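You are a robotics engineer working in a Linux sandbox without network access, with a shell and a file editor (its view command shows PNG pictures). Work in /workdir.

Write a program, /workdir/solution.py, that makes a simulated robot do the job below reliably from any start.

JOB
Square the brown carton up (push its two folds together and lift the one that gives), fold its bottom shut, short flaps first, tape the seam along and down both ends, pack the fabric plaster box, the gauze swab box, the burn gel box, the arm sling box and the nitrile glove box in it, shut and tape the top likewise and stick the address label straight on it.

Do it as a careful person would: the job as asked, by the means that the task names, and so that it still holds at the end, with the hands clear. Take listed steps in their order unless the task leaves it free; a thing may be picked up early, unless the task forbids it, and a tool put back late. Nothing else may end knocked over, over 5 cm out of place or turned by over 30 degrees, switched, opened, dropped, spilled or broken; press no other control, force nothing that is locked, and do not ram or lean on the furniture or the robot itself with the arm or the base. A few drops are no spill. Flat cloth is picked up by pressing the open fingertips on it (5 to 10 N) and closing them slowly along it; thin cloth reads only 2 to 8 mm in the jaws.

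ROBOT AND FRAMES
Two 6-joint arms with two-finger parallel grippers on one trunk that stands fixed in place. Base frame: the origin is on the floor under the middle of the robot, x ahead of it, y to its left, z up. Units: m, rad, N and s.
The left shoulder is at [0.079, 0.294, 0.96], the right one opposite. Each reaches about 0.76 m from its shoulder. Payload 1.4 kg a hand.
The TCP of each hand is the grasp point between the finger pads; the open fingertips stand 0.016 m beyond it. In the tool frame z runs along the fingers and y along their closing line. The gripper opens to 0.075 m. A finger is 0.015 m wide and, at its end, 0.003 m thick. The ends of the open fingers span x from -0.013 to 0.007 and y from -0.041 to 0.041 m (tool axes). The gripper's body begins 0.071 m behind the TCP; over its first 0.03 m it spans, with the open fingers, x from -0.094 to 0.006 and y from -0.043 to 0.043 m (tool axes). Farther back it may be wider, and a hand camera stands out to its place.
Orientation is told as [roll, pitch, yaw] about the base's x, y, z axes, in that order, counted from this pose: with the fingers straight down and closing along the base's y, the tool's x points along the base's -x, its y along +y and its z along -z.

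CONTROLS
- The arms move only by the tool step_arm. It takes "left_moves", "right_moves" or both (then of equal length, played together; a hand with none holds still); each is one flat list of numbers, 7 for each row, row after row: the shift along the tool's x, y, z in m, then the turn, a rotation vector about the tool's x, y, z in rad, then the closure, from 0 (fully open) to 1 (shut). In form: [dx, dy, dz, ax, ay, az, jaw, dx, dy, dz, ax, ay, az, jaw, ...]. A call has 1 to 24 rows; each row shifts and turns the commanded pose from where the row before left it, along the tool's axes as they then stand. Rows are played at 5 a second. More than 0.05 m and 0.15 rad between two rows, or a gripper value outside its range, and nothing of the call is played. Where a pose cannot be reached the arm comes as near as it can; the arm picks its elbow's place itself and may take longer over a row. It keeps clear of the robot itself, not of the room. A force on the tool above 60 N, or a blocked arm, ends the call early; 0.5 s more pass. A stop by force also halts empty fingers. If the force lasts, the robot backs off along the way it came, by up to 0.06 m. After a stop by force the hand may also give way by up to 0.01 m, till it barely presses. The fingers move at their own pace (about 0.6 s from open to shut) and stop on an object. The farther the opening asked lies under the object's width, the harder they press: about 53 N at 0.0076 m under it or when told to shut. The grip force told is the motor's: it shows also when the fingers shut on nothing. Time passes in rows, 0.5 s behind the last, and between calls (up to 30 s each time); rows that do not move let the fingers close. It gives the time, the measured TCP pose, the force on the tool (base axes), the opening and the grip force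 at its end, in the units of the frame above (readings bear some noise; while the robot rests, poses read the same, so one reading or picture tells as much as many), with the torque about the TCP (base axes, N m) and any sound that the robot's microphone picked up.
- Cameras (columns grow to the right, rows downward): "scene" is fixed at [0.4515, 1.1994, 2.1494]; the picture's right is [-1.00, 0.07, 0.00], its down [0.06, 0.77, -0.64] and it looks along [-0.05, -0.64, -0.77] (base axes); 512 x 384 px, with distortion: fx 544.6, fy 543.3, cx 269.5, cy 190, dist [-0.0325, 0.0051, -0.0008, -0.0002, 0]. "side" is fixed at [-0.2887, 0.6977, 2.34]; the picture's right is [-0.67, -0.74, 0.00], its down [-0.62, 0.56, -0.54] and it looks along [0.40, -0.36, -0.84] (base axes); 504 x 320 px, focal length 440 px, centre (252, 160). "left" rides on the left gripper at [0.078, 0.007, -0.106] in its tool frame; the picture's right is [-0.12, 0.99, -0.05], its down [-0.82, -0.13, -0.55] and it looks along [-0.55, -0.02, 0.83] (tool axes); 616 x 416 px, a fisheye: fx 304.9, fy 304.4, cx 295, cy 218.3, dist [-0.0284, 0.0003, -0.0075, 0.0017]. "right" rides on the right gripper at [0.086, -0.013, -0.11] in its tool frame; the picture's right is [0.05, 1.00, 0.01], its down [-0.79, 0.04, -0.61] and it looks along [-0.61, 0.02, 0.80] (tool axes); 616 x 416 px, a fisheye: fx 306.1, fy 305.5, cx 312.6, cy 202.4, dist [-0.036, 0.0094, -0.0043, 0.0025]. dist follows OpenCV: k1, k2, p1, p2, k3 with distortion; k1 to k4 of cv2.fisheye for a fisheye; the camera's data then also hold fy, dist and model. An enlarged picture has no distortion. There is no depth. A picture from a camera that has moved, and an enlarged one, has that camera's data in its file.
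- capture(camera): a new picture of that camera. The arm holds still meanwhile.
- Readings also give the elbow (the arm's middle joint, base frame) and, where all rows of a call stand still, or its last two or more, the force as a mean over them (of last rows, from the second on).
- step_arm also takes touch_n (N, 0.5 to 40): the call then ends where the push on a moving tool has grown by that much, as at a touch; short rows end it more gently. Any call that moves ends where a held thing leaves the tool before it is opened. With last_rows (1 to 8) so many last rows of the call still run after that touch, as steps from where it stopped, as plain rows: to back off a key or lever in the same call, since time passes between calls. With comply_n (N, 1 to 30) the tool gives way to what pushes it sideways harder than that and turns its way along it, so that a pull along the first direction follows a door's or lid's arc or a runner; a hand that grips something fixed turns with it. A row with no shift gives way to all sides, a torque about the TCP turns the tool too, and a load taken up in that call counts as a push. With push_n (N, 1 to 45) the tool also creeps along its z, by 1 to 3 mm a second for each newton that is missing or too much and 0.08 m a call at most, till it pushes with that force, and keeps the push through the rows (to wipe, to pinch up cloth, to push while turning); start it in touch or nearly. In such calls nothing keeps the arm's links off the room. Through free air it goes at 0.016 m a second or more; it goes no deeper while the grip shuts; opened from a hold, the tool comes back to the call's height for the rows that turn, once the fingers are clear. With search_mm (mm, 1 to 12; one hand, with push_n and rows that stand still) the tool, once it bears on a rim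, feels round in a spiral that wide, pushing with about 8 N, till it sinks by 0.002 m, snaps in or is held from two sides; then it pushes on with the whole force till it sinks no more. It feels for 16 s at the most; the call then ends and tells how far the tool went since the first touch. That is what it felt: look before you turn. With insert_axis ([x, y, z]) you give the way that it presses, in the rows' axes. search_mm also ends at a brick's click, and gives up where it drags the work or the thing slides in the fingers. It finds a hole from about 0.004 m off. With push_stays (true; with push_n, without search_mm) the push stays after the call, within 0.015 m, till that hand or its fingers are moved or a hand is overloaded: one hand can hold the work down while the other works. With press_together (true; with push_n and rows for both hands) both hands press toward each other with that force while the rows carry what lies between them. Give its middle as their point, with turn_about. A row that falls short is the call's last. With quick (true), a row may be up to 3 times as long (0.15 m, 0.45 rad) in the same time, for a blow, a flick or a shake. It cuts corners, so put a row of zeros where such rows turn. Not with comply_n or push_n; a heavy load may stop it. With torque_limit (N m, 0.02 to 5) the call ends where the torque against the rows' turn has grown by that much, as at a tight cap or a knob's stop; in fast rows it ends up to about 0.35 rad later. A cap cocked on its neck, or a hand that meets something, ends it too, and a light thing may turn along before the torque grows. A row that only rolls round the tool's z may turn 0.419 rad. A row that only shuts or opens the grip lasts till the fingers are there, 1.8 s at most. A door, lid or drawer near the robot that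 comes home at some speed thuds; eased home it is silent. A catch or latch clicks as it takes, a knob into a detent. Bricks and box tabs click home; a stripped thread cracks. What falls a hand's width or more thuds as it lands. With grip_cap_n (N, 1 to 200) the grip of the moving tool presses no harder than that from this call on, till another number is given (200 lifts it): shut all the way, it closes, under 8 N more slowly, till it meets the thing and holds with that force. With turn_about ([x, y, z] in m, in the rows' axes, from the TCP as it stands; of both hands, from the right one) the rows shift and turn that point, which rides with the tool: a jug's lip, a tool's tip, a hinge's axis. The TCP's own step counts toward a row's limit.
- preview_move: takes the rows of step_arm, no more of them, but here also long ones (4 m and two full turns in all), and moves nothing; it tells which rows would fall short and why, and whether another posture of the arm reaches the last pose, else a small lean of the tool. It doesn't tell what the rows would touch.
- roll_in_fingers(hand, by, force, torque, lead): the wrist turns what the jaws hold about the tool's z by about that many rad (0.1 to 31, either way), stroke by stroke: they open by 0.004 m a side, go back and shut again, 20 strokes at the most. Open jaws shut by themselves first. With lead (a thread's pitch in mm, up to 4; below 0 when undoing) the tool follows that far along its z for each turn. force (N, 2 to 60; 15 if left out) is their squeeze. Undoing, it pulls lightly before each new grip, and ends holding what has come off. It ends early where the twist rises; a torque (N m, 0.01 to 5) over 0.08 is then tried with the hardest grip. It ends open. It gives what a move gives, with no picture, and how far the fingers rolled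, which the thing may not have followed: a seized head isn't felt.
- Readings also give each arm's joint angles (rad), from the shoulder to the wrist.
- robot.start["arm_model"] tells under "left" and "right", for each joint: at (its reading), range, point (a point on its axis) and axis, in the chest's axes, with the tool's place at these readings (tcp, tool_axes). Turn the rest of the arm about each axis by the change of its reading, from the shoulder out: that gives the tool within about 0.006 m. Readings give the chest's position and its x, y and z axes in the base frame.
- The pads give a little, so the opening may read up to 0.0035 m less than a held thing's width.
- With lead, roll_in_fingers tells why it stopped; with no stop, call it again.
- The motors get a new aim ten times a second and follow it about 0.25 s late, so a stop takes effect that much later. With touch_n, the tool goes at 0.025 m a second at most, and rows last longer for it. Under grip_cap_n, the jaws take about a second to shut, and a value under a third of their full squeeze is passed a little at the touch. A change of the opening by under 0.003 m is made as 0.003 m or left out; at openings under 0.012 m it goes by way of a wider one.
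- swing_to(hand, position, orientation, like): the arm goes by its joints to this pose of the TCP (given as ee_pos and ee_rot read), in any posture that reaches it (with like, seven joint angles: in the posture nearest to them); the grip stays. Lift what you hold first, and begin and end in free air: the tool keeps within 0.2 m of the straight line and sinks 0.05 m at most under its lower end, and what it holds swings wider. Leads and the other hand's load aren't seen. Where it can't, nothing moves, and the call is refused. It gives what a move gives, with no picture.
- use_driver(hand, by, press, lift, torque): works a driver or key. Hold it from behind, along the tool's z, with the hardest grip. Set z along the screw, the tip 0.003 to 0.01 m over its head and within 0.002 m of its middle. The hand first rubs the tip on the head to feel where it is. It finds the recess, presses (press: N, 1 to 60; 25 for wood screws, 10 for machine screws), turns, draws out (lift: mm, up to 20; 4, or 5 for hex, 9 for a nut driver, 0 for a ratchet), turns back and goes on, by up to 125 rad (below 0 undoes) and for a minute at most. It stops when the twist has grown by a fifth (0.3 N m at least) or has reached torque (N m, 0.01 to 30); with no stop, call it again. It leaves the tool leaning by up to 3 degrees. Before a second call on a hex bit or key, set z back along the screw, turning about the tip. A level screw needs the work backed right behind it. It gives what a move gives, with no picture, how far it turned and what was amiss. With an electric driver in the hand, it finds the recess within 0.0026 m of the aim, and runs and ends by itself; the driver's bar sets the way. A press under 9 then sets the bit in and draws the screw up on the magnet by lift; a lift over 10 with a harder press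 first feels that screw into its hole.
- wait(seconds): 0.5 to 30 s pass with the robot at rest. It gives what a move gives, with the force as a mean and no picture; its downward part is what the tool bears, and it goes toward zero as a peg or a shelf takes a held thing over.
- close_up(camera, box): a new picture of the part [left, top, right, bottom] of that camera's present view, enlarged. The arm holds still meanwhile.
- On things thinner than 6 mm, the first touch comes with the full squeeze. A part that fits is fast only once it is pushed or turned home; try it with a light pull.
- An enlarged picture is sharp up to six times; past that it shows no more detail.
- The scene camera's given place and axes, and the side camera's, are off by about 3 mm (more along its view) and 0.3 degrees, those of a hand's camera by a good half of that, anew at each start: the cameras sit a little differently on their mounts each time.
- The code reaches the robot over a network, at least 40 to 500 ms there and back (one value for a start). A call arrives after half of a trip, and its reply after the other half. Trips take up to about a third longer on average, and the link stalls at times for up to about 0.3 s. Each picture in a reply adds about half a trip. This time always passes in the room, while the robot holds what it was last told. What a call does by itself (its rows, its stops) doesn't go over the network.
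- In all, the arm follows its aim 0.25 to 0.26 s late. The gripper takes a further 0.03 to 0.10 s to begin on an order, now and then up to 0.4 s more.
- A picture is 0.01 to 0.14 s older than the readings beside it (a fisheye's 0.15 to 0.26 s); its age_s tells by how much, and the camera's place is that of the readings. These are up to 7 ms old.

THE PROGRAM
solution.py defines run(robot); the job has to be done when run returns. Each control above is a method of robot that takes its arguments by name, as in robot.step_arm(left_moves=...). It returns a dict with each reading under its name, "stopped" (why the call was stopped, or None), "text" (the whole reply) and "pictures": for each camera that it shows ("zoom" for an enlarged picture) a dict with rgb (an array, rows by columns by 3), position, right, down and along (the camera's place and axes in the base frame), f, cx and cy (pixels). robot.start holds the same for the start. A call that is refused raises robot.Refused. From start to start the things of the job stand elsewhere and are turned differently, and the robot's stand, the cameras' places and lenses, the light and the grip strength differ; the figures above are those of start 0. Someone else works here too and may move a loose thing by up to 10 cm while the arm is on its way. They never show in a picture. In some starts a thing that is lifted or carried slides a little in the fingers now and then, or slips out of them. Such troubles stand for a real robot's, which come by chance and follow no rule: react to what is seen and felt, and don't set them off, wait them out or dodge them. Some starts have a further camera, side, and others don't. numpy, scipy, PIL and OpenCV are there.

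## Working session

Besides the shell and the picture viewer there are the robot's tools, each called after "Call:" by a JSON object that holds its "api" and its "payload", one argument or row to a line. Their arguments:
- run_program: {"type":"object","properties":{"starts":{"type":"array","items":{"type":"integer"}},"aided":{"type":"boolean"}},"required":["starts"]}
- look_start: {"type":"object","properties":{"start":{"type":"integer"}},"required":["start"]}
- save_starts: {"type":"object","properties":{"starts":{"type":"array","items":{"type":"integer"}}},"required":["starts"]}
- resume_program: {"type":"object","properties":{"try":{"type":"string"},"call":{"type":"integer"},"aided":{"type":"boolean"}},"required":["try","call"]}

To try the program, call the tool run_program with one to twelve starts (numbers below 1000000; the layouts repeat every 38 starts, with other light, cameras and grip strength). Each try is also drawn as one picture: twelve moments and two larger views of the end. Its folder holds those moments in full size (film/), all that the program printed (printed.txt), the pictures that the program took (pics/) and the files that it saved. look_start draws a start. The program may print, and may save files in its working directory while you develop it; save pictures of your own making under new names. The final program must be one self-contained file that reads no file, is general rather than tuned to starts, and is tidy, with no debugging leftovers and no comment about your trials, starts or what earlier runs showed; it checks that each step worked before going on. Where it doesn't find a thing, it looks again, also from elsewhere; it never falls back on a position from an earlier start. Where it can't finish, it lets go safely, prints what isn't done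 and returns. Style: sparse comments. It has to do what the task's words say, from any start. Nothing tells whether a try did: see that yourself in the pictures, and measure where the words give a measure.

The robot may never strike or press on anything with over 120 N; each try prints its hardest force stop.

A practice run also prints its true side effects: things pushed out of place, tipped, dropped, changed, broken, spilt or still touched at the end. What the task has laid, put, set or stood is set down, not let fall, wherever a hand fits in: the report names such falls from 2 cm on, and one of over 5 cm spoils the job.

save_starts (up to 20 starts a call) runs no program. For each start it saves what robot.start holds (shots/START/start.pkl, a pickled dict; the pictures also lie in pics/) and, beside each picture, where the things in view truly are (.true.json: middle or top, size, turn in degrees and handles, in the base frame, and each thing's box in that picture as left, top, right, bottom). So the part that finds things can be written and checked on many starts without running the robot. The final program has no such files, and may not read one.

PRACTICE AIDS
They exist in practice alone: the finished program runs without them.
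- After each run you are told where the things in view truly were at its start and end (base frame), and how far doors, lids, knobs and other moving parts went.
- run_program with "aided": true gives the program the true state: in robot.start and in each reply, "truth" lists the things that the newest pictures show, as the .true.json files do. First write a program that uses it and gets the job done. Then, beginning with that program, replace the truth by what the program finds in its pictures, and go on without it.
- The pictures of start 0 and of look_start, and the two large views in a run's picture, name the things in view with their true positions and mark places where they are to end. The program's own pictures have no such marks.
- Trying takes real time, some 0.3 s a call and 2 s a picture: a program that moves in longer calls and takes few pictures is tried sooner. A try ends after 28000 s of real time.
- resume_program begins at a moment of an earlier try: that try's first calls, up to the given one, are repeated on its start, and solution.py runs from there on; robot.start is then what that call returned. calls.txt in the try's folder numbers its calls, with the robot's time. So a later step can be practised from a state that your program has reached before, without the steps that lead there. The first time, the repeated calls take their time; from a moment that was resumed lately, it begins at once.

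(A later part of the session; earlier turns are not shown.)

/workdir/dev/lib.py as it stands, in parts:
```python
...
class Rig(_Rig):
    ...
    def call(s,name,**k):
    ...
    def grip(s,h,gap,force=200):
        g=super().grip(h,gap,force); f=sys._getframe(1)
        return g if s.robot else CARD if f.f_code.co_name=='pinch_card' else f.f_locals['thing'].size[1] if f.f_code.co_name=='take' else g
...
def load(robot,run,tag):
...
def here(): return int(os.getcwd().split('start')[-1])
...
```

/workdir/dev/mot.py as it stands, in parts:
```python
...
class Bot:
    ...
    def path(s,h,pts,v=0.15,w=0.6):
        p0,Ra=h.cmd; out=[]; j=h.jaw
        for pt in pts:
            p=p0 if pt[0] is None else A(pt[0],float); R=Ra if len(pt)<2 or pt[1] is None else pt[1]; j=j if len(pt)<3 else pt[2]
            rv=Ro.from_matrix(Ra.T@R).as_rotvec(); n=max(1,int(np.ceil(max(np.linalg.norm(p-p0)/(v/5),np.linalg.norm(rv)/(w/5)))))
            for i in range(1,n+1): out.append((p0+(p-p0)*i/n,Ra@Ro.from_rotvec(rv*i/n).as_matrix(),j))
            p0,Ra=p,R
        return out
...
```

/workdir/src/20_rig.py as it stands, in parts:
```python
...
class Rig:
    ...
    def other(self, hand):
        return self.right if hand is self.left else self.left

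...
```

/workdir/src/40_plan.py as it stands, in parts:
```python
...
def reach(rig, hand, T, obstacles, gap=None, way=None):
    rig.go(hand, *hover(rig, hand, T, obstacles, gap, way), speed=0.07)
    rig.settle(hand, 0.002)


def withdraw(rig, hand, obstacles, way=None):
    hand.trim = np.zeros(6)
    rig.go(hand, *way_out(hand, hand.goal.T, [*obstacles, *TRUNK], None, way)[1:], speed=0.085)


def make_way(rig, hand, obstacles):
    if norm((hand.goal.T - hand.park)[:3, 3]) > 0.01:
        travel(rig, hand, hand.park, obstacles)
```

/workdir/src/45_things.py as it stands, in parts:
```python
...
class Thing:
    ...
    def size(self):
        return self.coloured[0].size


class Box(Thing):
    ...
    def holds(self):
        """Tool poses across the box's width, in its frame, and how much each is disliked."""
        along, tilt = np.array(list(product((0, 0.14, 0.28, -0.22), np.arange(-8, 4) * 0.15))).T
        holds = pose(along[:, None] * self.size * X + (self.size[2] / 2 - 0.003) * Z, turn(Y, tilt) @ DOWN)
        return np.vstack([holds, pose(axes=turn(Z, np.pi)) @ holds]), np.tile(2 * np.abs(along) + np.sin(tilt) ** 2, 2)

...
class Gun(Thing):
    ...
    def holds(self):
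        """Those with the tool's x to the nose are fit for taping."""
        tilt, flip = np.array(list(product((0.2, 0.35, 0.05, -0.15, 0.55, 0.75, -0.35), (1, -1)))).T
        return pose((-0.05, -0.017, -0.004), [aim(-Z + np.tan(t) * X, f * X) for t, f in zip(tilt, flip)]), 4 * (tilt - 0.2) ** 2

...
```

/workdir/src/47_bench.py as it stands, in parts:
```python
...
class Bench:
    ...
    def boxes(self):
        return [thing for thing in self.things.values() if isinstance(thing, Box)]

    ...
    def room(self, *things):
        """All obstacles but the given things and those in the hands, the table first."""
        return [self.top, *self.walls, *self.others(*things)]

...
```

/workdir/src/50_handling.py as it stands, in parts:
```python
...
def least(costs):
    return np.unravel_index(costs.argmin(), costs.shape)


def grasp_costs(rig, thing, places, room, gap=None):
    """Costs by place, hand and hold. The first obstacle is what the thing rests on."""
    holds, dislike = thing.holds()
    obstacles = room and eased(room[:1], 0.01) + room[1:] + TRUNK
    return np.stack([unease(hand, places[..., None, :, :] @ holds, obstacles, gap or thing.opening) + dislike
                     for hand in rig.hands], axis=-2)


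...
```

```bash
cd /workdir && cat > solution.py <<'E'
import os,sys
for k in ("OMP_NUM_THREADS","OPENBLAS_NUM_THREADS"): os.environ[k]="1"
sys.path.insert(0,"/workdir/dev")
from main import *
def run(robot):
    b,w,lay=load(robot,'117_start%d'%here(),'0'); box=w.gun
    print(list(robot.capture(camera='scene'))[:8])
    k=least(grasp_costs(b,box,box.T,w.room(box))); h,hold=b.hands[k[0]],box.holds()[0][k[1]]
    make_way(b,b.other(h),w.room()); reach(b,h,box.T@hold,w.room(),box.opening); s=[1]; D=[]
    def jaw(gaps,cap=200,e=0):
        s[0]*=-1 if e else 1
        r=robot.step_arm(**{h.name+'_moves':[x for g in gaps for x in (0,0,e*s[0],0,0,0,1-g/75)]},grip_cap_n=cap)
        return r['t'],r[h.name+'_gripper_width']*1e3,r[h.name+'_finger_force']
    g=jaw([0]*8,5)[1]; print(g)
    for cap in (3,5):
        for p in (1,2,3):
            for k in range(7):
                for rep in range(4):
                    jaw([g+14]*2,cap); a=jaw([g+p+3*k+8]*2+[g+p+3*k]*3); r=jaw([0],cap,.0003); D.append((cap,p,k,a[1]-g,r[0]-a[0],r[1]-g,r[2]))
    pickle.dump(D,open('D.pkl','wb'))
    for i in range(0,len(D),4): print(*D[i][:3],' | '.join('%4.1f %.1fs %4.1f/%2d'%(d[3],d[4],d[5],round(d[6])) for d in D[i:i+4]))
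    b.grip(h,box.opening); withdraw(b,h,w.room())
E
```

```text
(no output)
```

Call:
{"api": "resume_program", "payload": {
  "try": "117_start128",
  "call": 66
}}

```text
start 128: the program ran to its end; ended at 898 s after 514 calls; force stops 0; side effects: none; picture: runs/119_start128/film.png
truly, at the start (base frame, m): brown carton middle [0.453, 0.15, 0.739], turned -88.0 degrees; fabric plaster box middle [0.311, 0.373, 0.75], turned -120.0 degrees; brown carton inside top [0.409, 0.148, 0.816], turned -88.0 degrees; gauze swab box middle [0.454, 0.436, 0.756], turned -160.0 degrees; burn gel box middle [0.498, 0.345, 0.752], turned -2.0 degrees; arm sling box middle [0.371, -0.328, 0.752], turned -44.0 degrees; nitrile glove box middle [0.638, -0.341, 0.753], turned 23.0 degrees; address label middle [0.571, 0.399, 0.812], turned -88.0 degrees; brown carton back bottom flap middle [0.369, -0.003, 0.748], turned to 0.0 degrees (shut 90.0, open 0.0); brown carton back wall middle [0.458, 0.0, 0.748], turned to 178.0 degrees (shut 90.0, open 0.0); brown carton front bottom flap middle [0.365, 0.147, 0.739], turned to 0.0 degrees (shut 90.0, open 0.0); brown carton left bottom flap middle [0.367, 0.182, 0.746], turned to 0.0 degrees (shut 90.0, open 0.0); brown carton back top flap middle [0.547, 0.003, 0.748], turned to 0.0 degrees (shut 90.0, open 0.0); brown carton left wall middle [0.452, 0.185, 0.746], turned to 2.0 degrees (shut 90.0, open 0.0); red tape gun middle [0.495, -0.212, 0.766], turned -3.0 degrees; brown carton front top flap middle [0.542, 0.152, 0.739], turned to 0.0 degrees (shut 90.0, open 0.0)
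truly, at the end (base frame, m): brown carton middle [0.453, 0.15, 0.739], turned -88.0 degrees; fabric plaster box middle [0.311, 0.373, 0.75], turned -120.0 degrees; brown carton inside top [0.409, 0.148, 0.816], turned -88.0 degrees; gauze swab box middle [0.454, 0.436, 0.756], turned -160.0 degrees; burn gel box middle [0.498, 0.345, 0.752], turned -2.0 degrees; arm sling box middle [0.371, -0.328, 0.752], turned -44.0 degrees; nitrile glove box middle [0.638, -0.341, 0.753], turned 23.0 degrees; address label middle [0.571, 0.399, 0.812], turned -88.0 degrees; red tape gun middle [0.498, -0.214, 0.766], turned -3.0 degrees; brown carton right bottom flap middle [0.375, -0.038, 0.742], turned to -0.0 degrees (shut 90.0, open 0.0); brown carton right wall middle [0.459, -0.036, 0.742], turned to 2.0 degrees (shut 90.0, open 0.0); brown carton back bottom flap middle [0.369, -0.003, 0.748], turned to 0.0 degrees (shut 90.0, open 0.0); brown carton back wall middle [0.458, 0.0, 0.748], turned to 178.0 degrees (shut 90.0, open 0.0); brown carton right top flap middle [0.544, -0.033, 0.742], turned to -0.0 degrees (shut 90.0, open 0.0); brown carton back top flap middle [0.547, 0.003, 0.748], turned to 0.0 degrees (shut 90.0, open 0.0); brown carton front bottom flap middle [0.365, 0.147, 0.739], turned to 0.0 degrees (shut 90.0, open 0.0)
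truly, parts that move: brown carton back bottom flap turns from 90 (shut) to 0 (open) degrees: 0 at the start, 0 to 0 on the way, 0 at the end; brown carton back wall turns from 90 (shut) to 0 (open) degrees: 178 at the start, 178 to 178 on the way, 178 at the end; brown carton front bottom flap turns from 90 (shut) to 0 (open) degrees: 0 at the start, 0 to 0 on the way, 0 at the end; brown carton left bottom flap turns from 90 (shut) to 0 (open) degrees: 0 at the start, 0 to 0 on the way, 0 at the end; brown carton back top flap turns from 90 (shut) to 0 (open) degrees: 0 at the start, 0 to 0 on the way, 0 at the end; brown carton left wall turns from 90 (shut) to 0 (open) degrees: 2 at the start, 2 to 2 on the way, 2 at the end; brown carton front top flap turns from 90 (shut) to 0 (open) degrees: 0 at the start, 0 to 0 on the way, 0 at the end; brown carton right bottom flap turns from 90 (shut) to 0 (open) degrees: -0 at the start, -0 to -0 on the way, -0 at the end
/ 5 | 17.0 2.0s  0.0/ 5 | 17.0 1.8s  0.0/ 6 | 17.0 2.0s  0.0/ 6
3 2 6 20.0 2.0s  0.0/ 5 | 20.0 2.1s  0.0/ 5 | 20.0 2.7s  0.0/ 5 | 20.0 2.7s  0.0/ 6
3 3 0  3.0 0.9s  0.0/ 5 |  3.0 1.0s  0.0/ 5 |  3.0 0.9s  0.0/ 4 |  3.0 1.0s  0.0/ 5
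3 3 1  6.0 1.8s  0.0/ 5 |  6.0 1.2s  0.0/ 5 |  6.0 1.2s  0.0/ 5 |  6.0 1.2s  0.0/ 5
3 3 2  9.0 1.9s  0.0/ 4 |  9.0 1.4s  0.0/ 6 |  9.0 1.4s  0.0/ 5 |  9.0 1.4s  0.0/ 6
3 3 3 12.0 1.6s  0.0/ 5 | 12.0 1.6s  0.0/ 5 | 12.0 2.1s  0.0/ 5 | 12.0 1.6s  0.0/ 5
3 3 4 15.0 1.8s  0.0/ 5 | 15.0 2.3s  0.0/ 5 | 15.0 1.7s  0.0/ 5 | 15.0 2.3s  0.0/ 5
3 3 5 18.0 2.7s  0.0/ 6 | 18.0 2.0s  0.0/ 5 | 18.0 2.7s  0.0/ 5 | 18.0 2.5s  0.0/ 6
3 3 6 21.0 2.7s  0.0/ 5 | 21.0 2.7s  0.0/ 5 | 21.0 2.7s  0.0/ 5 | 21.0 2.9s  0.0/ 6
5 1 0  1.0 1.5s  0.0/ 6 |  1.0 1.5s  0.0/ 6 |  1.0 1.6s  0.0/ 6 |  1.0 1.5s  0.0/ 6
5 1 1  4.0 1.7s  0.0/ 5 |  4.0 1.7s  0.0/ 5 |  4.0 1.7s  0.0/ 5 |  4.0 1.6s  0.0/ 5
5 1 2  7.0 1.9s  0.0/ 5 |  7.0 1.8s  0.0/ 6 |  7.0 1.9s  0.0/ 6 |  7.0 1.9s  0.0/ 5
5 1 3 10.0 2.1s  0.0/ 5 | 10.0 2.1s  0.0/ 5 | 10.0 2.1s  0.0/ 5 | 10.0 2.1s  0.0/ 5
5 1 4 13.0 2.5s  0.0/ 6 | 13.0 1.6s  0.0/ 8 | 13.0 2.3s  0.0/ 6 | 13.0 2.3s  0.0/ 5
5 1 5 16.0 1.8s  0.0/21 | 16.0 2.4s  0.0/ 5 | 16.0 2.5s  0.0/ 5 | 16.0 2.5s  0.0/ 5
5 1 6 19.0 2.6s  0.0/ 5 | 19.0 2.7s  0.0/ 5 | 19.0 2.7s  0.0/ 5 | 19.0 2.7s  0.0/ 6
5 2 0  2.0 1.6s  0.0/ 6 |  2.0 1.5s  0.0/ 6 |  2.0 0.9s  0.0/ 5 |  2.0 1.0s  0.0/ 5
5 2 1  5.0 1.8s  0.0/ 6 |  5.0 1.7s  0.0/ 5 |  5.0 1.7s  0.0/ 5 |  5.0 1.7s  0.0/ 6
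5 2 2  8.0 1.9s  0.0/ 6 |  8.0 1.9s  0.0/ 6 |  8.0 2.0s  0.0/ 6 |  8.0 1.4s  0.0/ 5
5 2 3 11.0 1.4s  0.0/ 5 | 11.0 1.6s  0.0/ 5 | 11.0 2.1s  0.0/ 6 | 11.0 2.2s  0.0/ 5
5 2 4 14.0 1.7s  0.0/ 4 | 14.0 1.6s  0.0/ 5 | 14.0 1.8s  0.0/ 5 | 14.0 2.3s  0.0/ 5
5 2 5 17.0 1.8s  0.0/ 5 | 17.0 2.5s  0.0/ 5 | 17.0 1.8s  0.0/ 5 | 17.0 2.0s  0.0/ 5
5 2 6 20.0 2.2s  0.0/ 5 | 20.0 2.7s  0.0/ 5 | 20.0 2.2s  0.0/ 5 | 20.0 2.7s  0.0/ 5
5 3 0  3.0 1.5s  0.0/ 6 |  3.0 1.0s  0.0/ 5 |  3.0 1.0s  0.0/ 5 |  3.0 1.0s  0.0/ 5
5 3 1  6.0 1.1s  0.0/ 5 |  6.0 1.2s  0.0/ 5 |  6.0 1.1s  0.0/ 5 |  6.0 1.2s  0.0/ 5
5 3 2  9.0 1.3s  0.0/ 5 |  9.0 1.4s  0.0/ 5 |  9.0 2.0s  0.0/ 6 |  9.0 1.4s  0.0/ 5
5 3 3 12.0 1.5s  0.0/ 5 | 12.0 1.6s  0.0/ 6 | 12.0 1.6s  0.0/ 5 | 12.0 1.6s  0.0/ 5
5 3 4 15.0 2.4s  0.0/ 5 | 15.0 1.7s  0.0/ 5 | 15.0 2.3s  0.0/ 5 | 15.0 2.5s  0.0/ 5
5 3 5 18.0 2.5s  0.0/ 5 | 18.0 2.5s  0.0/ 5 | 18.0 2.5s  0.0/ 5 | 18.0 2.5s  0.0/ 5
5 3 6 21.0 2.9s  0.0/ 5 | 21.0 2.7s  0.0/ 5 | 21.0 2.2s  0.0/ 5 | 21.0 2.7s  0.0/ 6
```

```bash
cd /workdir && head -18 runs/119_start128/printed.txt
```

```text
['stopped', 'text', 'taken', 'pictures']
22.0
3 1 0  1.0 1.5s  0.0/ 5 |  1.0 1.5s  0.0/ 6 |  1.0 0.8s  0.0/20 |  1.0 1.5s  0.0/ 6
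3 1 1  4.0 1.7s  0.0/ 5 |  4.0 1.7s  0.0/ 6 |  4.0 1.7s  0.0/ 5 |  4.0 1.7s  0.0/ 5
3 1 2  7.0 1.9s  0.0/ 6 |  7.0 1.9s  0.0/ 5 |  7.0 1.9s  0.0/ 5 |  7.0 2.0s  0.0/ 5
3 1 3 10.0 2.1s  0.0/ 5 | 10.0 2.1s  0.0/ 6 | 10.0 2.0s  0.0/ 5 | 10.0 2.2s  0.0/ 5
3 1 4 13.0 2.2s  0.0/ 5 | 13.0 2.3s  0.0/ 5 | 13.0 1.7s  0.0/ 5 | 13.0 2.7s  0.0/ 6
3 1 5 16.0 2.5s  0.0/ 5 | 16.0 2.5s  0.0/ 6 | 16.0 2.5s  0.0/ 5 | 16.0 1.9s  0.0/20
3 1 6 19.0 2.7s  0.0/ 5 | 19.0 2.1s  0.0/12 | 19.0 2.6s  0.0/ 6 | 19.0 2.7s  0.0/ 5
3 2 0  2.0 1.0s  0.0/ 5 |  2.0 1.7s  0.0/ 6 |  2.0 1.5s  0.0/ 5 |  2.0 1.5s  0.0/ 6
3 2 1  5.0 1.0s  0.0/ 5 |  5.0 1.8s  0.0/ 5 |  5.0 1.7s  0.0/ 5 |  5.0 1.8s  0.0/ 5
3 2 2  8.0 1.9s  0.0/ 5 |  8.0 1.8s  0.0/ 5 |  8.0 2.0s  0.0/ 5 |  8.0 1.9s  0.0/ 5
3 2 3 11.0 2.1s  0.0/ 6 | 11.0 2.1s  0.0/ 5 | 11.0 2.1s  0.0/ 6 | 11.0 2.1s  0.0/ 6
3 2 4 14.0 1.8s  0.0/ 6 | 14.0 1.6s  0.0/ 5 | 14.0 1.6s  0.0/ 5 | 14.0 1.8s  0.0/ 3
3 2 5 17.0 2.0s  0.0/ 5 | 17.0 2.0s  0.0/ 5 | 17.0 1.8s  0.0/ 6 | 17.0 2.0s  0.0/ 6
3 2 6 20.0 2.0s  0.0/ 5 | 20.0 2.1s  0.0/ 5 | 20.0 2.7s  0.0/ 5 | 20.0 2.7s  0.0/ 6
3 3 0  3.0 0.9s  0.0/ 5 |  3.0 1.0s  0.0/ 5 |  3.0 0.9s  0.0/ 4 |  3.0 1.0s  0.0/ 5
3 3 1  6.0 1.8s  0.0/ 5 |  6.0 1.2s  0.0/ 5 |  6.0 1.2s  0.0/ 5 |  6.0 1.2s  0.0/ 5
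```

```bash
cd /workdir && cat > solution.py <<'E'
import os,sys
for k in ("OMP_NUM_THREADS","OPENBLAS_NUM_THREADS"): os.environ[k]="1"
sys.path.insert(0,"/workdir/dev")
from main import *
def run(robot):
    b,w,lay=load(robot,'117_start%d'%here(),'0')
    for i,box in enumerate(w.boxes[:4]):
        c=grasp_costs(b,box,box.T,w.room(box))
        if c.min()>100: continue
        k=least(c); h,hold=b.hands[k[0]],box.holds()[0][k[1]]
        make_way(b,b.other(h),w.room()); reach(b,h,box.T@hold,w.room(),box.opening); b.heard=''
        def jaw(gaps,dz=()):
            t=b.t; r=b.call('step_arm',**{h.name+'_moves':[x for g,z in zip(gaps,list(dz)+[0]*9) for x in (0,0,z,0,0,0,1-g/75)]})
            return r[h.name+'_finger_force'],b.t-t
        n=box.size[1]*1e3+3.5; out=[]
        for back in ((1.3,2.3),(2.3,1.3))[i%2]:
            out.append('[%g]'%back)
            for _ in range(12):
                jaw([n+12]*2+[n]*3); a=h.gap*1e3; f,t=jaw([a-2.3]+[a-back]*4,(.0012,-.0012)); out.append('%.1f>%.1f/%d'%(a,h.gap*1e3,round(f))+'(%.1fs)'%t*(t>1.8))
                if 'crack' in b.heard: break
                if f<2.5: n-=1
            if 'crack' in b.heard: out.append('CRACK'); break
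        print(box.name[:3],'%.1f'%(box.size[1]*1e3),*[x if x!=y else '.' for x,y in zip(out,['']+out)])
        b.grip(h,box.opening); withdraw(b,h,w.room())
E
```

```text
(no output)
```

Call:
{"api": "resume_program", "payload": {
  "try": "117_start128",
  "call": 66
}}

```text
start 128: the program ran to its end; ended at 254 s after 114 calls; force stops 0; side effects: rc plasters broken; rc burn gel broken; rc sling broken; rc gloves broken; picture: runs/120_start128/film.png
truly, at the start (base frame, m): brown carton middle [0.453, 0.15, 0.739], turned -88.0 degrees; fabric plaster box middle [0.311, 0.373, 0.75], turned -120.0 degrees; brown carton inside top [0.409, 0.148, 0.816], turned -88.0 degrees; gauze swab box middle [0.454, 0.436, 0.756], turned -160.0 degrees; burn gel box middle [0.498, 0.345, 0.752], turned -2.0 degrees; arm sling box middle [0.371, -0.328, 0.752], turned -44.0 degrees; nitrile glove box middle [0.638, -0.341, 0.753], turned 23.0 degrees; address label middle [0.571, 0.399, 0.812], turned -88.0 degrees; brown carton back bottom flap middle [0.369, -0.003, 0.748], turned to 0.0 degrees (shut 90.0, open 0.0); brown carton back wall middle [0.458, 0.0, 0.748], turned to 178.0 degrees (shut 90.0, open 0.0); brown carton front bottom flap middle [0.365, 0.147, 0.739], turned to 0.0 degrees (shut 90.0, open 0.0); brown carton left bottom flap middle [0.367, 0.182, 0.746], turned to 0.0 degrees (shut 90.0, open 0.0); brown carton back top flap middle [0.547, 0.003, 0.748], turned to 0.0 degrees (shut 90.0, open 0.0); brown carton left wall middle [0.452, 0.185, 0.746], turned to 2.0 degrees (shut 90.0, open 0.0); red tape gun middle [0.495, -0.212, 0.766], turned -3.0 degrees; brown carton front top flap middle [0.542, 0.152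, 0.739], turned to 0.0 degrees (shut 90.0, open 0.0)
truly, at the end (base frame, m): brown carton middle [0.453, 0.15, 0.739], turned -88.0 degrees; fabric plaster box middle [0.312, 0.371, 0.75], turned -119.0 degrees; brown carton inside top [0.409, 0.148, 0.816], turned -88.0 degrees; gauze swab box middle [0.506, 0.495, 0.756], turned -158.0 degrees; burn gel box middle [0.499, 0.342, 0.752], turned -2.0 degrees; arm sling box middle [0.37, -0.328, 0.752], turned -44.0 degrees; nitrile glove box middle [0.638, -0.34, 0.753], turned 23.0 degrees; address label middle [0.571, 0.399, 0.812], turned -88.0 degrees; brown carton left bottom flap middle [0.367, 0.182, 0.746], turned to 0.0 degrees (shut 90.0, open 0.0); brown carton front bottom flap middle [0.365, 0.147, 0.739], turned to 0.0 degrees (shut 90.0, open 0.0); brown carton left wall middle [0.452, 0.185, 0.746], turned to 2.0 degrees (shut 90.0, open 0.0); brown carton left top flap middle [0.537, 0.187, 0.746], turned to 0.0 degrees (shut 90.0, open 0.0); label feeder middle [0.606, 0.4, 0.775], turned -88.0 degrees; brown carton front top flap middle [0.542, 0.152, 0.739], turned to 0.0 degrees (shut 90.0, open 0.0); brown carton back bottom flap middle [0.369, -0.003, 0.748], turned to 0.0 degrees (shut 90.0, open 0.0); brown carton back wall middle [0.458, 0.0, 0.748], turned to 178.0 degrees (shut 90.0, open 0.0)
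truly, parts that move: brown carton back bottom flap turns from 90 (shut) to 0 (open) degrees: 0 at the start, 0 to 0 on the way, 0 at the end; brown carton back wall turns from 90 (shut) to 0 (open) degrees: 178 at the start, 178 to 178 on the way, 178 at the end; brown carton front bottom flap turns from 90 (shut) to 0 (open) degrees: 0 at the start, 0 to 0 on the way, 0 at the end; brown carton left bottom flap turns from 90 (shut) to 0 (open) degrees: 0 at the start, 0 to 0 on the way, 0 at the end; brown carton back top flap turns from 90 (shut) to 0 (open) degrees: 0 at the start, 0 to 0 on the way, 0 at the end; brown carton left wall turns from 90 (shut) to 0 (open) degrees: 2 at the start, 2 to 2 on the way, 2 at the end; brown carton front top flap turns from 90 (shut) to 0 (open) degrees: 0 at the start, 0 to 0 on the way, 0 at the end; brown carton left top flap turns from 90 (shut) to 0 (open) degrees: 0 at the start, 0 to 0 on the way, 0 at the end
nit 46.8 [1.3] 50.0>47.3/2 49.3>47.0/2 48.0>47.8/0(2.2s) 47.8>45.2/2 46.2>45.7/0 CRACK
arm 50.8 [2.3] 53.7>51.2/1 53.2>50.8/3 53.7>51.0/2 52.0>50.0/5 . . 52.0>49.8/5 51.7>49.8/5 52.7>50.3/3 52.2>50.0/4 52.0>49.8/5 51.7>49.8/4 [1.3] 52.7>50.3/2 51.2>49.8/2 48.8>45.7/6 CRACK
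bur 34.0 [1.3] 38.0>35.0/0 37.0>34.0/1 35.0>32.8/4 35.7>33.3/2 34.3>32.0/5 34.0>32.0/5 35.0>32.5/2 33.5>32.3/0 CRACK
fab 49.2 [2.3] 52.7>50.0/1 52.0>49.3/2 50.3>48.3/5 51.2>48.8/2 49.8>47.5/5 49.5>47.5/5 . . . . 49.5>47.3/5 49.3>47.3/4 [1.3] 49.3>47.5/0 CRACK
```

```bash
cd /workdir
cat src/47_bench.py src/80_label.py
```

```text
# ---------------------------------------------------------------- finding the things

IN_HAND = vec(0.004, 0.004, 0.004, 0.04, 0.04, 0.04)


def corners_of(parts, margin=0.0):
    return np.vstack([replace(part, size=part.size + 2 * margin).corners for part in parts])


class Bench:
    """What is known of the table and the things on it."""

    def __init__(self, rig, views, points):
        self.rig, self.things, self.walls, self.zones, self.packed = rig, {}, [], {}, {}
        self.lost = set()
        self.area = Block(pose((0.6, 0, 0.8)), vec(1.0, 1.9, 0.8))
        self.table = np.percentile(points[np.all(np.abs(points - (0.45, 0, 0.75)) < (0.3, 0.6, 0.15), axis=1), 2], 25) - 0.015
        flat = Carton(pose(axes=aim(X, -Y)), rad(2))
        flat = self.discover(views, replace(flat, T=shifted(flat.T, -flat.folds_at().mean(axis=0))), 0.9, (0.006, 0.006, 0.006, 0.02))
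        self.table = lowest(flat)

        chart = Chart(views, self.area, self.table, TRUNK, 0.02)
        tints = chart.tones[(chart.weights > 0.02) & (norm(chart.points - flat.T[:3, 3]) < 0.3), 1:]
        tint = np.median(tints[tints[:, 1] - tints[:, 0] > 0.12], axis=0)
        self.discover(views, replace(TABLE, colour=Colour(0.85 * tint, 1.3 * tint, 0.04)), 0.6, (0.01, 0.01, 0.001, 0.02))
        self.set_table(self.things.pop(TABLE.name))

        self.discover(views, LEAFLET, 0.8, (0.015, 0.015, 0.001, 0.04))
        self.discover(views, FEEDER, 1.2, (0.006, 0.006, 0.002, 0.08))
        self.discover(views, GUN, np.pi, (0.006, 0.006, 0.002, 0.05))
        for box in BOXES:
            self.discover(views, box, np.pi / 2, (0.005, 0.005, 0.002, 0.1, 0, 0, 0.03))

    def set_table(self, top):
        """The table stands in a corner, with walls behind it and at its right end."""
        self.area = Block(top.T, top.size + 0.8 * Z)
        self.top = Block(pose((*top.T[:2, 3], self.table - 0.05), top.T[:3, :3]), top.size + 0.1 * Z)
        self.walls = [Block(top.T @ pose(side * (top.size / 2 + 0.05)), 3 - 2.9 * np.abs(side)) for side in (X, -Y)]
        choose_parking(self.rig, self.walls)

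    @property
    def carton(self):
        return self.things[Carton.name]

    @property
    def gun(self):
        return self.things[GUN.name]

    @property
    def boxes(self):
        return [thing for thing in self.things.values() if isinstance(thing, Box)]

    def note(self, thing):
        self.things[thing.name] = thing
        return thing

    def others(self, *things):
        left_out = [thing.name for thing in (*things, *(hand.thing for hand in self.rig.hands)) if thing]
        return [block for name, thing in self.things.items() if name not in left_out for block in thing.blocks()]

    def room(self, *things):
        """All obstacles but the given things and those in the hands, the table first."""
        return [self.top, *self.walls, *self.others(*things)]

    def kept_free(self, thing):
        return [zone for user, zones in self.zones.items() if user != thing.name for zone in zones]

    def margin(self, points):
        """How far points are inside the table's edges."""
        return (self.top.size / 2 - np.abs(at(inv(self.top.T), points[..., :3])))[..., :2].min(axis=-1)

    def places(self, yaws, step=0.025):
        """Level frames all over the part of the table that is within reach."""
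        spots = np.array(list(product(np.arange(0.22, 0.7, step), np.arange(-0.75, 0.75, step), [self.table])))
        return pose(spots[self.margin(spots) > 0.03, None], turn(Z, yaws)).reshape(-1, 4, 4)

    def fitted(self, views, thing, spread, expected=False):
        """The thing as the pictures show it, and how sure that is: 1 is enough. Where it is expected, its colour counts less."""
        hiders = self.others(thing) + TRUNK
        found, support = fit(views, thing, np.asarray(spread), hiders)
        share = max(found.colour.share(some, found, hiders) for some in [views] + expected * [[view] for view in views])
        if DEBUG: DEBUG(self, views, thing, found, support, share)
        if isinstance(thing, Box) and min(hider.distance(found.T[:3, 3]) for hider in hiders) < 0.004:
            return found, 0.0
        return found, support * np.clip(np.sqrt(share / 0.5) / thing.enough, expected / thing.ample, 1 / thing.needed)

    def likeliest(self, views, guesses, spread, expected=False):
        return max((self.fitted(views, guess, spread, expected) for guess in guesses), key=lambda pair: pair[1])

    def candidates(self, views, thing, most_yaw):
        """Where on the table the thing may be, as it now stands but turned by up to so much."""
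        thing = resting(thing, pose(axes=thing.T[:3, :3]), self.table)
        corners = corners_of(thing.painted())
        radius, low, high = norm(corners[:, :2]).max(), corners[:, 2].min(), corners[:, 2].max()
        cell = 0.005 if radius < 0.18 else 0.01
        levels = np.linspace(low, high, 3) if high - low > 0.07 else [min(part.corners[:, 2].max() for part in thing.painted())]
        charts = [Chart(views, self.area, level, self.others(thing) + TRUNK, cell) for level in levels]
        for T in search(charts, thing.colour, thing.painted(), np.arange(-most_yaw, most_yaw, 1.5 * cell / radius)):
            yield replace(thing, T=T @ thing.T)

    def discover(self, views, thing, most_yaw, spread):
        """Find a thing for the first time."""
        for side in (1, -1, 0):
            found, sure = self.likeliest(views, self.candidates(views, thing, most_yaw), spread)
            if sure >= 1:
                return self.note(replace(found, colour=found.colour.learnt(views, found, self.others(found) + TRUNK)))
            if side and LEAFLET.name in self.things:
                views += self.peek(replace(found, T=pose(at(self.area.T, (0, 0.35 * side, 0.03)))))
        raise Failed("the %s is not to be found" % thing.name)

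    def pictures(self, guesses, margin):
        """Enlarged pictures of a thing from the cameras that have the best view of it."""
        points, hiders = edges_of(guesses[0].shape())[:, :3], self.others(guesses[0]) + TRUNK
        corners = np.vstack([corners_of(guess.shape(), margin) for guess in guesses])
        shares = {name: self.rig.camera(name).sees(points, hiders).mean() for name in (*self.rig.fixed, "left", "right")}
        views, total = [], 0.0
        for name in sorted(shares, key=lambda name: -shares[name] - 0.3 * (name in self.rig.fixed)):
            if shares[name] > 0.25 and total < 1.2:
                views.append(self.rig.look(name, corners))
                total += shares[name]
        return [view for view in views if view]

    def peek(self, thing):
        """Bring an empty hand's camera to where it has a new view of a thing. Returns the whole picture in a list."""
        middle, points, room = thing.T[:3, 3], edges_of(thing.shape())[::3, :3], self.room()
        eyes = middle + np.array([turn(Z, bearing) @ vec(-out, 0, up) for bearing, (out, up)
                                  in product(np.arange(-1.8, 1.81, 0.45), ((0.1, 0.3), (0.22, 0.28), (0.33, 0.26)))])
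        cameras = np.array([pose(eye, aim(middle - eye, Z) @ turn(Z, np.arange(12) * np.pi / 6) @ turn(X, -0.3)) for eye in eyes])
        hidden = [np.any([hider.hides(eye, points) for hider in self.others(thing)], axis=0).mean() for eye in eyes]
        plans = []
        for hand in self.rig.hands:
            T = cameras @ inv(hand.mount)
            cost = unease(hand, T, room + TRUNK + [self.rig.other(hand).obstacle()], OPEN_WIDTH, 0.05)
            cost += (20 * vec(*hidden) + 8 * (norm(eyes - hand.lens.T[:3, 3]) < 0.12))[:, None] + 100 * hand.busy
            plans.append((cost.min(), hand, T.reshape(-1, 4, 4)[cost.argmin()]))
        cost, hand, T = min(plans, key=lambda plan: plan[0])
        if cost >= 100:
            return []
        travel(self.rig, hand, T, room)
        self.rig.grip(hand, OPEN_WIDTH)
        return [self.rig.look(hand.name)]

    def glance(self, *guesses, spread=None):
        """Look at a thing where it should be, without moving. Returns it as it is, or None."""
        spread = guesses[0].spread if spread is None else spread
        views = self.pictures(guesses, 0.01 + 2 * spread[0])
        found, sure = self.likeliest(views, guesses, spread, True)
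        if spread[0] > 0.008:
            found, sure = self.fitted(views, found, 0.5 * spread, True)
        return found if sure >= 1 else None

    def seek(self, *guesses, spread=None):
        """Search the table for a thing, if need be from other places."""
        spread = guesses[0].spread if spread is None else spread
        for attempt in range(4):
            if attempt:
                self.peek(guesses[0])
            if attempt == 1:
                guesses += tuple(guesses[0].postures())
            near = Block(pose(guesses[0].T[:3, 3]), vec(0.45, 0.45 + 0.3 * attempt, 0.1)).corners
            views = [self.rig.look(name, near) for name in self.rig.fixed] + [self.rig.look(hand.name) for hand in self.rig.hands]
            views = [view for view in views if view]
            candidates = [candidate for guess in guesses for candidate in self.candidates(views, guess, guess.half_turn)]
            best, sure = self.likeliest(views, [guesses[0], *candidates], spread)
            found = sure > 0.7 and self.glance(best, spread=spread)
            if found:
                return self.note(found)
        raise Failed("the %s is not to be found" % guesses[0].name)

    def find(self, *guesses, spread=None):
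        return self.note(self.glance(*guesses, spread=spread) or self.seek(*guesses, spread=spread))

    def confirm(self, thing):
        """Find a thing again just before it is touched."""
        found = self.find(thing)
        if np.any(vec(*apart(found.T, thing.T)) > (0.015, 0.15)):
            raise Moved("the %s is no longer where it was" % thing.name)
        return found

    def gauge(self, flaps):
        """Measure the angles of some of the carton's flaps."""
        views = self.pictures([self.carton, replace(self.carton, folds={})], 0.015)
        for flap in flaps:
            self.note(self.carton.gauged(flap, views, self.others(Carton) + TRUNK))
        return [self.carton.folds.get(flap, 0.0) for flap in flaps]

    def see_held(self, hand):
        """Check how a thing sits in the fingers."""
        if hand.gap < 0.5 * hand.thing.size[1]:
            raise Failed("the %s has slipped out of the fingers" % hand.thing.name)
        found = self.glance(replace(hand.thing, T=hand.T @ inv(hand.hold)), spread=IN_HAND)
        if found:
            hand.hold = inv(found.T) @ hand.T

    def review(self):
        """Look how the carton is now, and whether the other loose things are still where they were."""
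        carton, spread = self.carton, doubt(0.014, 0.1, 0.1, 0.1)
        upper = [(name, end) for name, end in FLAPS if end * carton.T[2, 2] > 0.7 and end not in carton.taped]
        self.find(carton, replace(carton, folds={**carton.folds, **dict.fromkeys(upper, 0)}), spread=spread)
        if upper:
            self.gauge(upper)
        while self.lost:
            thing = self.things[self.lost.pop()]
            if not passes(self.seek, thing, but=Failed) and isinstance(thing, Box) and norm((thing.T - carton.T)[:2, 3]) < 0.2:
                self.note(replace(thing, T=pose(carton.T[:3, 3])))
        views = [self.rig.look(name) for name in (*self.rig.fixed, "left", "right")]
        for thing in (self.gun, *self.boxes):
            hiders, points = self.others(thing) + TRUNK, edges_of(thing.painted())[:, :3]
            clear = [view for view in views if view.sees(points, hiders).mean() > 0.7]
            if clear and thing.colour.share(clear, thing, hiders) < 0.2:
                self.find(thing)


# ---------------------------------------------------------------- the label

LABEL_PITCH = 0.35


def label_over(place, hold, up, back=0.0):
    """The tool's pose that holds the label over its place, far end down."""
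    return shifted(turned(place @ hold, at(place, hold[:3, 3]), place[:3, 1], LABEL_PITCH), up * Z - back * place[:3, 0])


def pressing_pose(hand, bench, spots, obstacles=()):
    """One pose for shut fingertips that suits all the spots on the carton's top."""
    mouth, axes = Mouth(bench.carton), facing(-Z, 0.9)
    around = [*bench.room(Carton), *TRUNK, *mouth.carton.blocks(*mouth.flaps()), *obstacles]
    cost = sum(unease(hand, touching(spot, axes), around, 0) for spot in spots) + 3 * axes[:, 2, 2]
    return feasible(axes[cost.argmin()], cost.min(), "press the label on")


def plan_label(rig, bench):
    """The hand, its hold, how far it bends the label's free end up, and the label's place: lengthwise in the middle of a long flap."""
    mouth, feeder = Mouth(bench.carton), bench.things[FEEDER.name]
    places = [pose(mouth.place(0, out), aim(Z, way * mouth.along)) for out, way in product((-0.039, 0.039), (-1, 1))]
    over = np.array([label_over(place, pose(-0.045 * X), 0.012) @ pose(0.045 * X) for place in places])
    pitches = vec(0.1, 0.25, 0.4, 0.55)
    bends = turned(pose(), -0.016 * X, Y, pitches)
    taking = sum(grasp_costs(rig, LABEL, feeder.T @ pose(off) @ bends, bench.room(FEEDER) + eased(feeder.blocks()[1:], 0.008))
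                 for off in (0 * X, -0.035 * X, vec(-0.05, 0, 0.04))) / 3
    taking = np.where(taking > 33, 1e4, taking + 6 * pitches[:, None, None] ** 2)
    costs = grasp_costs(rig, LABEL, over, bench.room(), 0.008) + taking.min(axis=0)
    k, hand, hold = feasible(least(costs), costs.min(), "take the label")
    return rig.hands[hand], LABEL.holds()[0][hold], bends[taking[:, hand, hold].argmin()], places[k]


def take_label(rig, bench, hand, hold, bend):
    feeder = bench.things[FEEDER.name]
    make_way(rig, rig.other(hand), bench.room())
    travel(rig, hand, feeder.T @ pose((-0.035, 0, 0.06)) @ bend @ hold, bench.room(), LABEL.opening)
    T = bench.confirm(feeder).T
    rig.go(hand, T @ pose(-0.035 * X) @ bend @ hold, T @ bend @ hold, speed=0.05)
    rig.settle(hand, 0.001)
    rig.grip(hand, 0)
    hand.carry(replace(LABEL, T=T), inv(T @ bend) @ hand.T)
    rig.go(hand, *T @ pose([(-0.015, 0, 0.012), (-0.05, 0, 0.04), (-0.055, 0, 0.08)]) @ bend @ hold, speed=0.025)


def stick_label(rig, bench):
    bench.find(bench.carton)
    hand, hold, bend, place = plan_label(rig, bench)
    other, own = rig.other(hand), inv(bench.carton.T) @ place
    take_label(rig, bench, hand, hold, bend)
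    travel(rig, hand, label_over(place, hand.hold, 0.08, -0.017), bench.room())
    place, hold = bench.find(bench.carton).T @ own, hand.hold
    rig.go(hand, label_over(place, hold, 0.06, -0.017), speed=0.04)
    rig.settle(hand)
    rig.go(hand, *[label_over(place, hold, *step) for step in ((0.05, -0.017), (0.03, -0.006), (0.012, -0.001))], speed=0.02)
    hand.carry()
    spot = at(place, 0.02 * X)
    T = touching(spot, pressing_pose(other, bench, [spot], [hand.obstacle()]))
    reach(rig, other, shifted(T, 0.015 * Z), bench.room(), 0, way=Z)
    rig.go(other, Aim(T, 0, -6 * Z), speed=0.03, rest=2)
    rig.grip(hand, 0.008)
    rig.go(hand, label_over(place, hold, 0.012, 0.015), label_over(place, hold, 0.015, 0.04), speed=0.02)
    withdraw(rig, hand, bench.room(), way=Z - place[:3, 0])
    rig.go(other, T, shifted(T, 0.015 * Z), speed=0.04)
    withdraw(rig, other, bench.room() + [hand.obstacle()], way=Z + place[:3, 0])
    bench.label = own


def press_label(rig, bench):
    """Dab the label down all over; wiping would drag the carton along."""
    place = bench.carton.T @ bench.label
    spots = at(place, [(x, y, 0) for x, y in ((0, 0), (-0.032, 0), (-0.036, 0.02), (-0.036, -0.02), (0.036, -0.02), (0.036, 0.02))])
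    hand = min(rig.hands, key=lambda hand: norm(hand.base - place[:3, 3]))
    stand_clear(rig, bench)
    poses = touching(spots, pressing_pose(hand, bench, spots[2:]))
    reach(rig, hand, shifted(poses[0], 0.015 * Z), bench.room(), 0, way=Z)
    for T in poses:
        rig.go(hand, shifted(T, 0.012 * Z), T, *[Aim(T, 0, -9 * Z)] * 3, T, shifted(T, 0.012 * Z), speed=0.04)
    withdraw(rig, hand, bench.room(), way=Z)
    stand_clear(rig, bench)
    place = bench.find(bench.carton).T @ bench.label
    label = bench.glance(replace(LABEL, T=shifted(place, 0.0015 * Z)))
    if not label or apart(label.T, place)[1] > rad(6):
        raise Failed("the label is not seen to lie straight on the carton")
```

```bash
cd /workdir && cat dev/ed.py && grep -n "squeeze\|\.grip(\|grip_cap\|hand.gap\|\.gap " src/*.py | grep -v "^src/20_rig" | cut -c1-190; grep -n "finger_force\|gripper_width\|def grip\|class Ideal" dev/*.py | cut -c1-200 | head -20
```

```text
def sub(f,*pairs):
    import glob
    f=f if '/' in f else glob.glob('/workdir/src/'+f+'*')[0]; s=open(f).read()
    for a,b in zip(pairs[::2],pairs[1::2]):
        if '...' in a and s.count(a)==0:
            p,q=a.split('.....'); assert s.count(p)==1,(f,p,s.count(p)); i=s.index(p); j=s.index(q,i+len(p))+len(q); s=s[:i]+b+s[j:]
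        else:
            assert s.count(a)==1,(f,a,s.count(a)); s=s.replace(a,b)
    open(f,'w').write(s)
src/40_plan.py:139:        rig.grip(hand, gap)
src/45_things.py:75:    opening, squeeze, half_turn, needed = OPEN_WIDTH, 5.0, np.pi / 2, 0.42
src/45_things.py:97:    opening, squeeze, half_turn, ample = 0.06, 200, np.pi, 0.4
src/45_things.py:111:    opening, squeeze, half_turn = 0.04, 200, np.pi / 2
src/47_bench.py:142:        self.rig.grip(hand, OPEN_WIDTH)
src/47_bench.py:191:        if hand.gap < 0.5 * hand.thing.size[1]:
src/50_handling.py:46:    if abs(rig.grip(hand, 0, thing.squeeze) + 0.001 - thing.size[1]) > 0.006:
src/50_handling.py:76:    rig.grip(hand, min(hand.gap + (0.03 if thing.mass else 0.011), OPEN_WIDTH))
src/50_handling.py:186:        if hand.thing and hand.gap < 0.5 * hand.thing.size[1]:
src/50_handling.py:191:            rig.grip(hand, min(hand.gap + 0.03, OPEN_WIDTH))
src/55_square.py:60:        corners[hand] = tip_corner(hand, rig.grip(hand, gap))
src/60_carton.py:192:    rig.grip(hand, 0.05)
src/60_carton.py:199:    if not 0.3 * CARD < rig.grip(hand, 0, force) < 2.5 * CARD:
src/65_flaps.py:152:    rig.grip(left, 0.025)
src/80_label.py:43:    rig.grip(hand, 0)
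src/80_label.py:63:    rig.grip(hand, 0.008)
dev/lib.py:61:    def grip(s,h,gap,force=200):
dev/lib.py:181:class IdealBench(Bench):
dev/mot.py:24:                h.p=A(r[h.name+'_ee_pos']); h.Rm=mat(r[h.name+'_ee_rot']); h.f=A(r[h.name+'_wrist_force']); h.w=r[h.name+'_gripper_width']; s.t=r['t']
```

```bash
cd /workdir && cat src/85_layout.py
```

```text
# ---------------------------------------------------------------- sharing out the table

def crowded(grounds, zone, things):
    """For each level frame, how many of the things lie in a zone that is built over it."""
    return sum(clearance(placed(inv(grounds) @ thing.T, thing.balls()), [zone]) < 0.004 for thing in things)


class Layout:
    """Where the carton is to stand for each piece of work, and where the gun lies meanwhile."""

    def __init__(self, rig, bench):
        self.rig, self.bench, self.home = rig, bench, None
        self.fixed = bench.room(Carton, GUN, *BOXES)
        self.folding, self.taping = {}, {}
        bench.zones = {Carton.name: []}
        for end in (BOTTOM, TOP):
            mouth = Mouth(standing(Carton(pose()).sealed(BOTTOM) if end == TOP else Carton(pose()), pose(), end))
            self.taping[end] = self.place_taping(Mouth(mouth.folded(FLAT, FLAT, FLAT)))
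            self.folding[end] = self.place_folding(mouth, self.taping[end])
        self.packing = Mouth(mouth.moved_to(self.folding[TOP]))
        bench.zones[Carton.name] += self.packing.carton.blocks()
        self.keep_squaring_free(self.place_squaring(self.fixed))
        self.place_gun([box for box in bench.boxes if grasp_costs(rig, box, box.T, bench.room(box)).min() < 100])

    def place(self, balls, liking, check, reach):
        zone = Block(pose(), 2 * vec(HALF_WIDTH + 0.025, HALF + reach, 0.06))
        middle = self.bench.carton.folds_at().mean(axis=0)
        ground = choose_ground(self.bench, balls, self.fixed, lambda grounds: liking(grounds) + 8 * np.abs(grounds[:, 1, 3] - middle[1])
                               + crowded(grounds, zone, self.bench.boxes), check, "work on the carton")
        self.bench.zones[Carton.name].append(replace(zone, T=ground))
        return ground

    def place_taping(self, mouth, most=3.5):
        left, right = self.rig.hands
        stations = gun_stations(mouth)

        def liking(grounds):
            T = grounds[:, None] @ stations @ GUN.holds()[0][FOR_TAPING, None, None]
            taping = (unease(right, T, [], None).max(axis=2) + unease(right, T[:, :, 5], TRUNK, 0.02, 0.03)).min(axis=0)
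            holding = unease(left, grounds @ touching(mouth.place(0.03, 0.01, 0.05), flap_holding_axes(mouth)), [], None)
            on_gun = crowded(grounds, Block(pose(), 2 * vec(HALF_WIDTH, HALF, 0.1)), [self.bench.gun]) * (mouth.end == TOP)
            yaw_lacks = rad(55) + 2 * (grounds[:, 1, 3] + 0.05) - np.arcsin(grounds[:, 1, 0])
            return taping + 2 * holding + 3 * on_gun + 8 * np.maximum(yaw_lacks, 0) + 100 * (yaw_lacks > 0.45)

        def check(ground):
            check_taping(self.rig, Mouth(mouth.moved_to(ground)), self.fixed, most)
            return ground

        balls = np.vstack([carton_balls(mouth.carton), *placed(stations[[0, 5]], GUN.balls())])
        try:
            return self.place(balls, liking, check, 0.08 if mouth.end == TOP else 0.025)
        except NoRoom:
            return self.place_taping(feasible(mouth, 10 * most, "tape the carton"), 2 * most)

    def place_folding(self, mouth, taping, leeway=0.01):
        errors = np.array([nudged(pose(), error) for error in ((0, 0, 0, 0), (0.012, 0.012, 0, -0.1), (0.012, -0.012, 0, 0.1))])

        def liking(grounds):
            holding = unease(self.rig.right, grounds[:, None] @ errors @ over_short_flaps(mouth, 0.02), [], None)
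            return holding[:, 0] + np.minimum(holding[:, 1:], 4).sum(axis=1) + 15 * effort(grounds, taping)

        def check(ground):
            check_flaps(self.rig, Mouth(mouth.moved_to(nudged(ground, leeway * vec(-1, -1, 0, 5)))), self.fixed)
            hold = check_flaps(self.rig, Mouth(mouth.moved_to(ground)), self.fixed)
            drag = between(ground, taping, (0.5, 1)) @ inv(ground) @ hold
            return feasible(ground, unease(self.rig.left, drag, self.fixed + TRUNK, CARD).max(), "draw the carton along")

        try:
            return self.place(carton_balls(mouth.carton), liking, check, 0.035)
        except NoRoom:
            return self.place_folding(feasible(mouth, 100 * (not leeway), "fold the flaps"), taping, 0)

    def place_squaring(self, room):
        """The flat carton, shifted as little as will let it be squared and stood up."""
        flat = self.bench.carton
        for along, away in sorted(product((0, 0.03, 0.06, 0.09, -0.04, -0.08), (0, 0.03, 0.05, 0.08, -0.04)), key=lambda by: norm(vec(*by) - 0.01)):
            carton = replace(flat, T=flat.T @ pose((along, 0, away)))
            stages = opening_stages(replace(carton, T=carton.T @ pose((-0.004, 0, -0.006))))
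            lying = replace(stages[-1], shear=FLAT)
            if (all(fold_way(hand, stages, room)[2] < 100 for hand in self.rig.hands)
                    and passes(rolling_way, self.rig, lying, standing(lying, self.folding[BOTTOM], BOTTOM), room)):
                return carton
        return flat

    def keep_squaring_free(self, flat):
        stages = opening_stages(flat)
        zones = eased(self.bench.carton.blocks() + flat.blocks(), -0.01)
        for hand in self.rig.hands:
            plans = [fold_way(hand, stages, room) for room in (self.bench.room(Carton, GUN), self.fixed)]
            way, gap, _ = plans[0] if plans[0][-1] < plans[1][-1] + 1.5 else plans[1]
            zones.append(low_part(Cluster(np.vstack(placed(np.array(way), tool_balls(gap)))), self.bench))
        self.bench.zones["squaring"] = zones

    def place_gun(self, loose):
        rig, bench, gun = self.rig, self.bench, self.bench.gun
        first = grasp_costs(rig, gun, gun.T, bench.room(GUN, Carton))
        place, _, cost = find_place(rig, bench, gun, first, TAPING_GRASPS, bench.room(GUN, *loose) + bench.kept_free(gun), loose)
        self.rest = feasible(place, cost, "turn the tape gun round")
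        bench.zones[GUN.name] = eased(replace(gun, T=place).blocks(), -0.012) + [Block(place @ pose((-0.05, -0.017, 0)), vec(0.08, 0.11, 0.05))]

    def make_room(self):
        """Move the boxes that are in the way or would be out of reach behind the carton, as far as they can be moved now."""
        rig, bench = self.rig, self.bench
        for _, name in product(range(3), [box.name for box in bench.boxes]):
            box = bench.things[name]
            if (clearance(placed(box.T[None], box.balls()), bench.kept_free(box))[0] < 0.004
                    or grasp_costs(rig, box, box.T, self.fixed + self.packing.carton.blocks()).min() > 100):
                then = np.min([packing_costs(rig, box, self.packing, slot, [])[1].min(axis=0) for slot in QUARTERS], axis=0)
                passes(put_aside, rig, bench, box, np.minimum(then, then.min() + 5))

    def square_up(self):
        rig, bench = self.rig, self.bench
        if bench.carton.shear < rad(10):
            flat = self.place_squaring(self.fixed + bench.gun.blocks())
            self.keep_squaring_free(flat)
            self.make_room()
            shift_flat(rig, bench, flat.T[:3, 3])
        square(rig, bench)
        del bench.zones["squaring"]

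    def ready_gun(self):
        """Lay the gun out of the way, turned so that it can be taken for taping."""
        rig, bench = self.rig, self.bench
        self.make_room()
        if clearance(placed(self.rest[None], GUN.balls()), bench.others(GUN))[0] < 0.005:
            self.place_gun([])
        costs = grasp_costs(rig, GUN, self.rest, bench.room(GUN))
        hand = rig.hands[fetch(rig, bench, GUN, feasible(costs, costs.min(), "lay down the tape gun"))[0]]
        if self.home is None:
            self.home = hand.thing.T
        lay(rig, bench, hand, self.rest)

    def return_gun(self):
        rig, bench = self.rig, self.bench
        offs = np.array(list(product((0, -0.014, 0.014), (0, -0.014, 0.014), (0,), (0, -0.2, 0.2))))
        places = np.array([nudged(self.home, off) for off in offs])
        bench.zones = {}
        for _ in range(3):
            costs = grasp_costs(rig, GUN, places, bench.room(GUN)) + norm(offs * (100, 100, 0, 7))[:, None, None]
            costs[clearance(placed(places, GUN.balls()), bench.others(GUN)) < 0.008] = 1e4
            if costs.min() < 100:
                return bring(rig, bench, GUN, places, costs)
            bench.find(bench.carton)
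            start = swivel(rig, bench).ground()
            home = eased(replace(GUN, T=self.home).blocks(), -0.01) + [Block(self.home @ pose(-0.1 * X), vec(0.2, 0.13, 0.2))]
            slide(rig, bench, lambda grounds: 25 * effort(grounds, start), home)
        raise Failed("the tape gun's place is not free")
```

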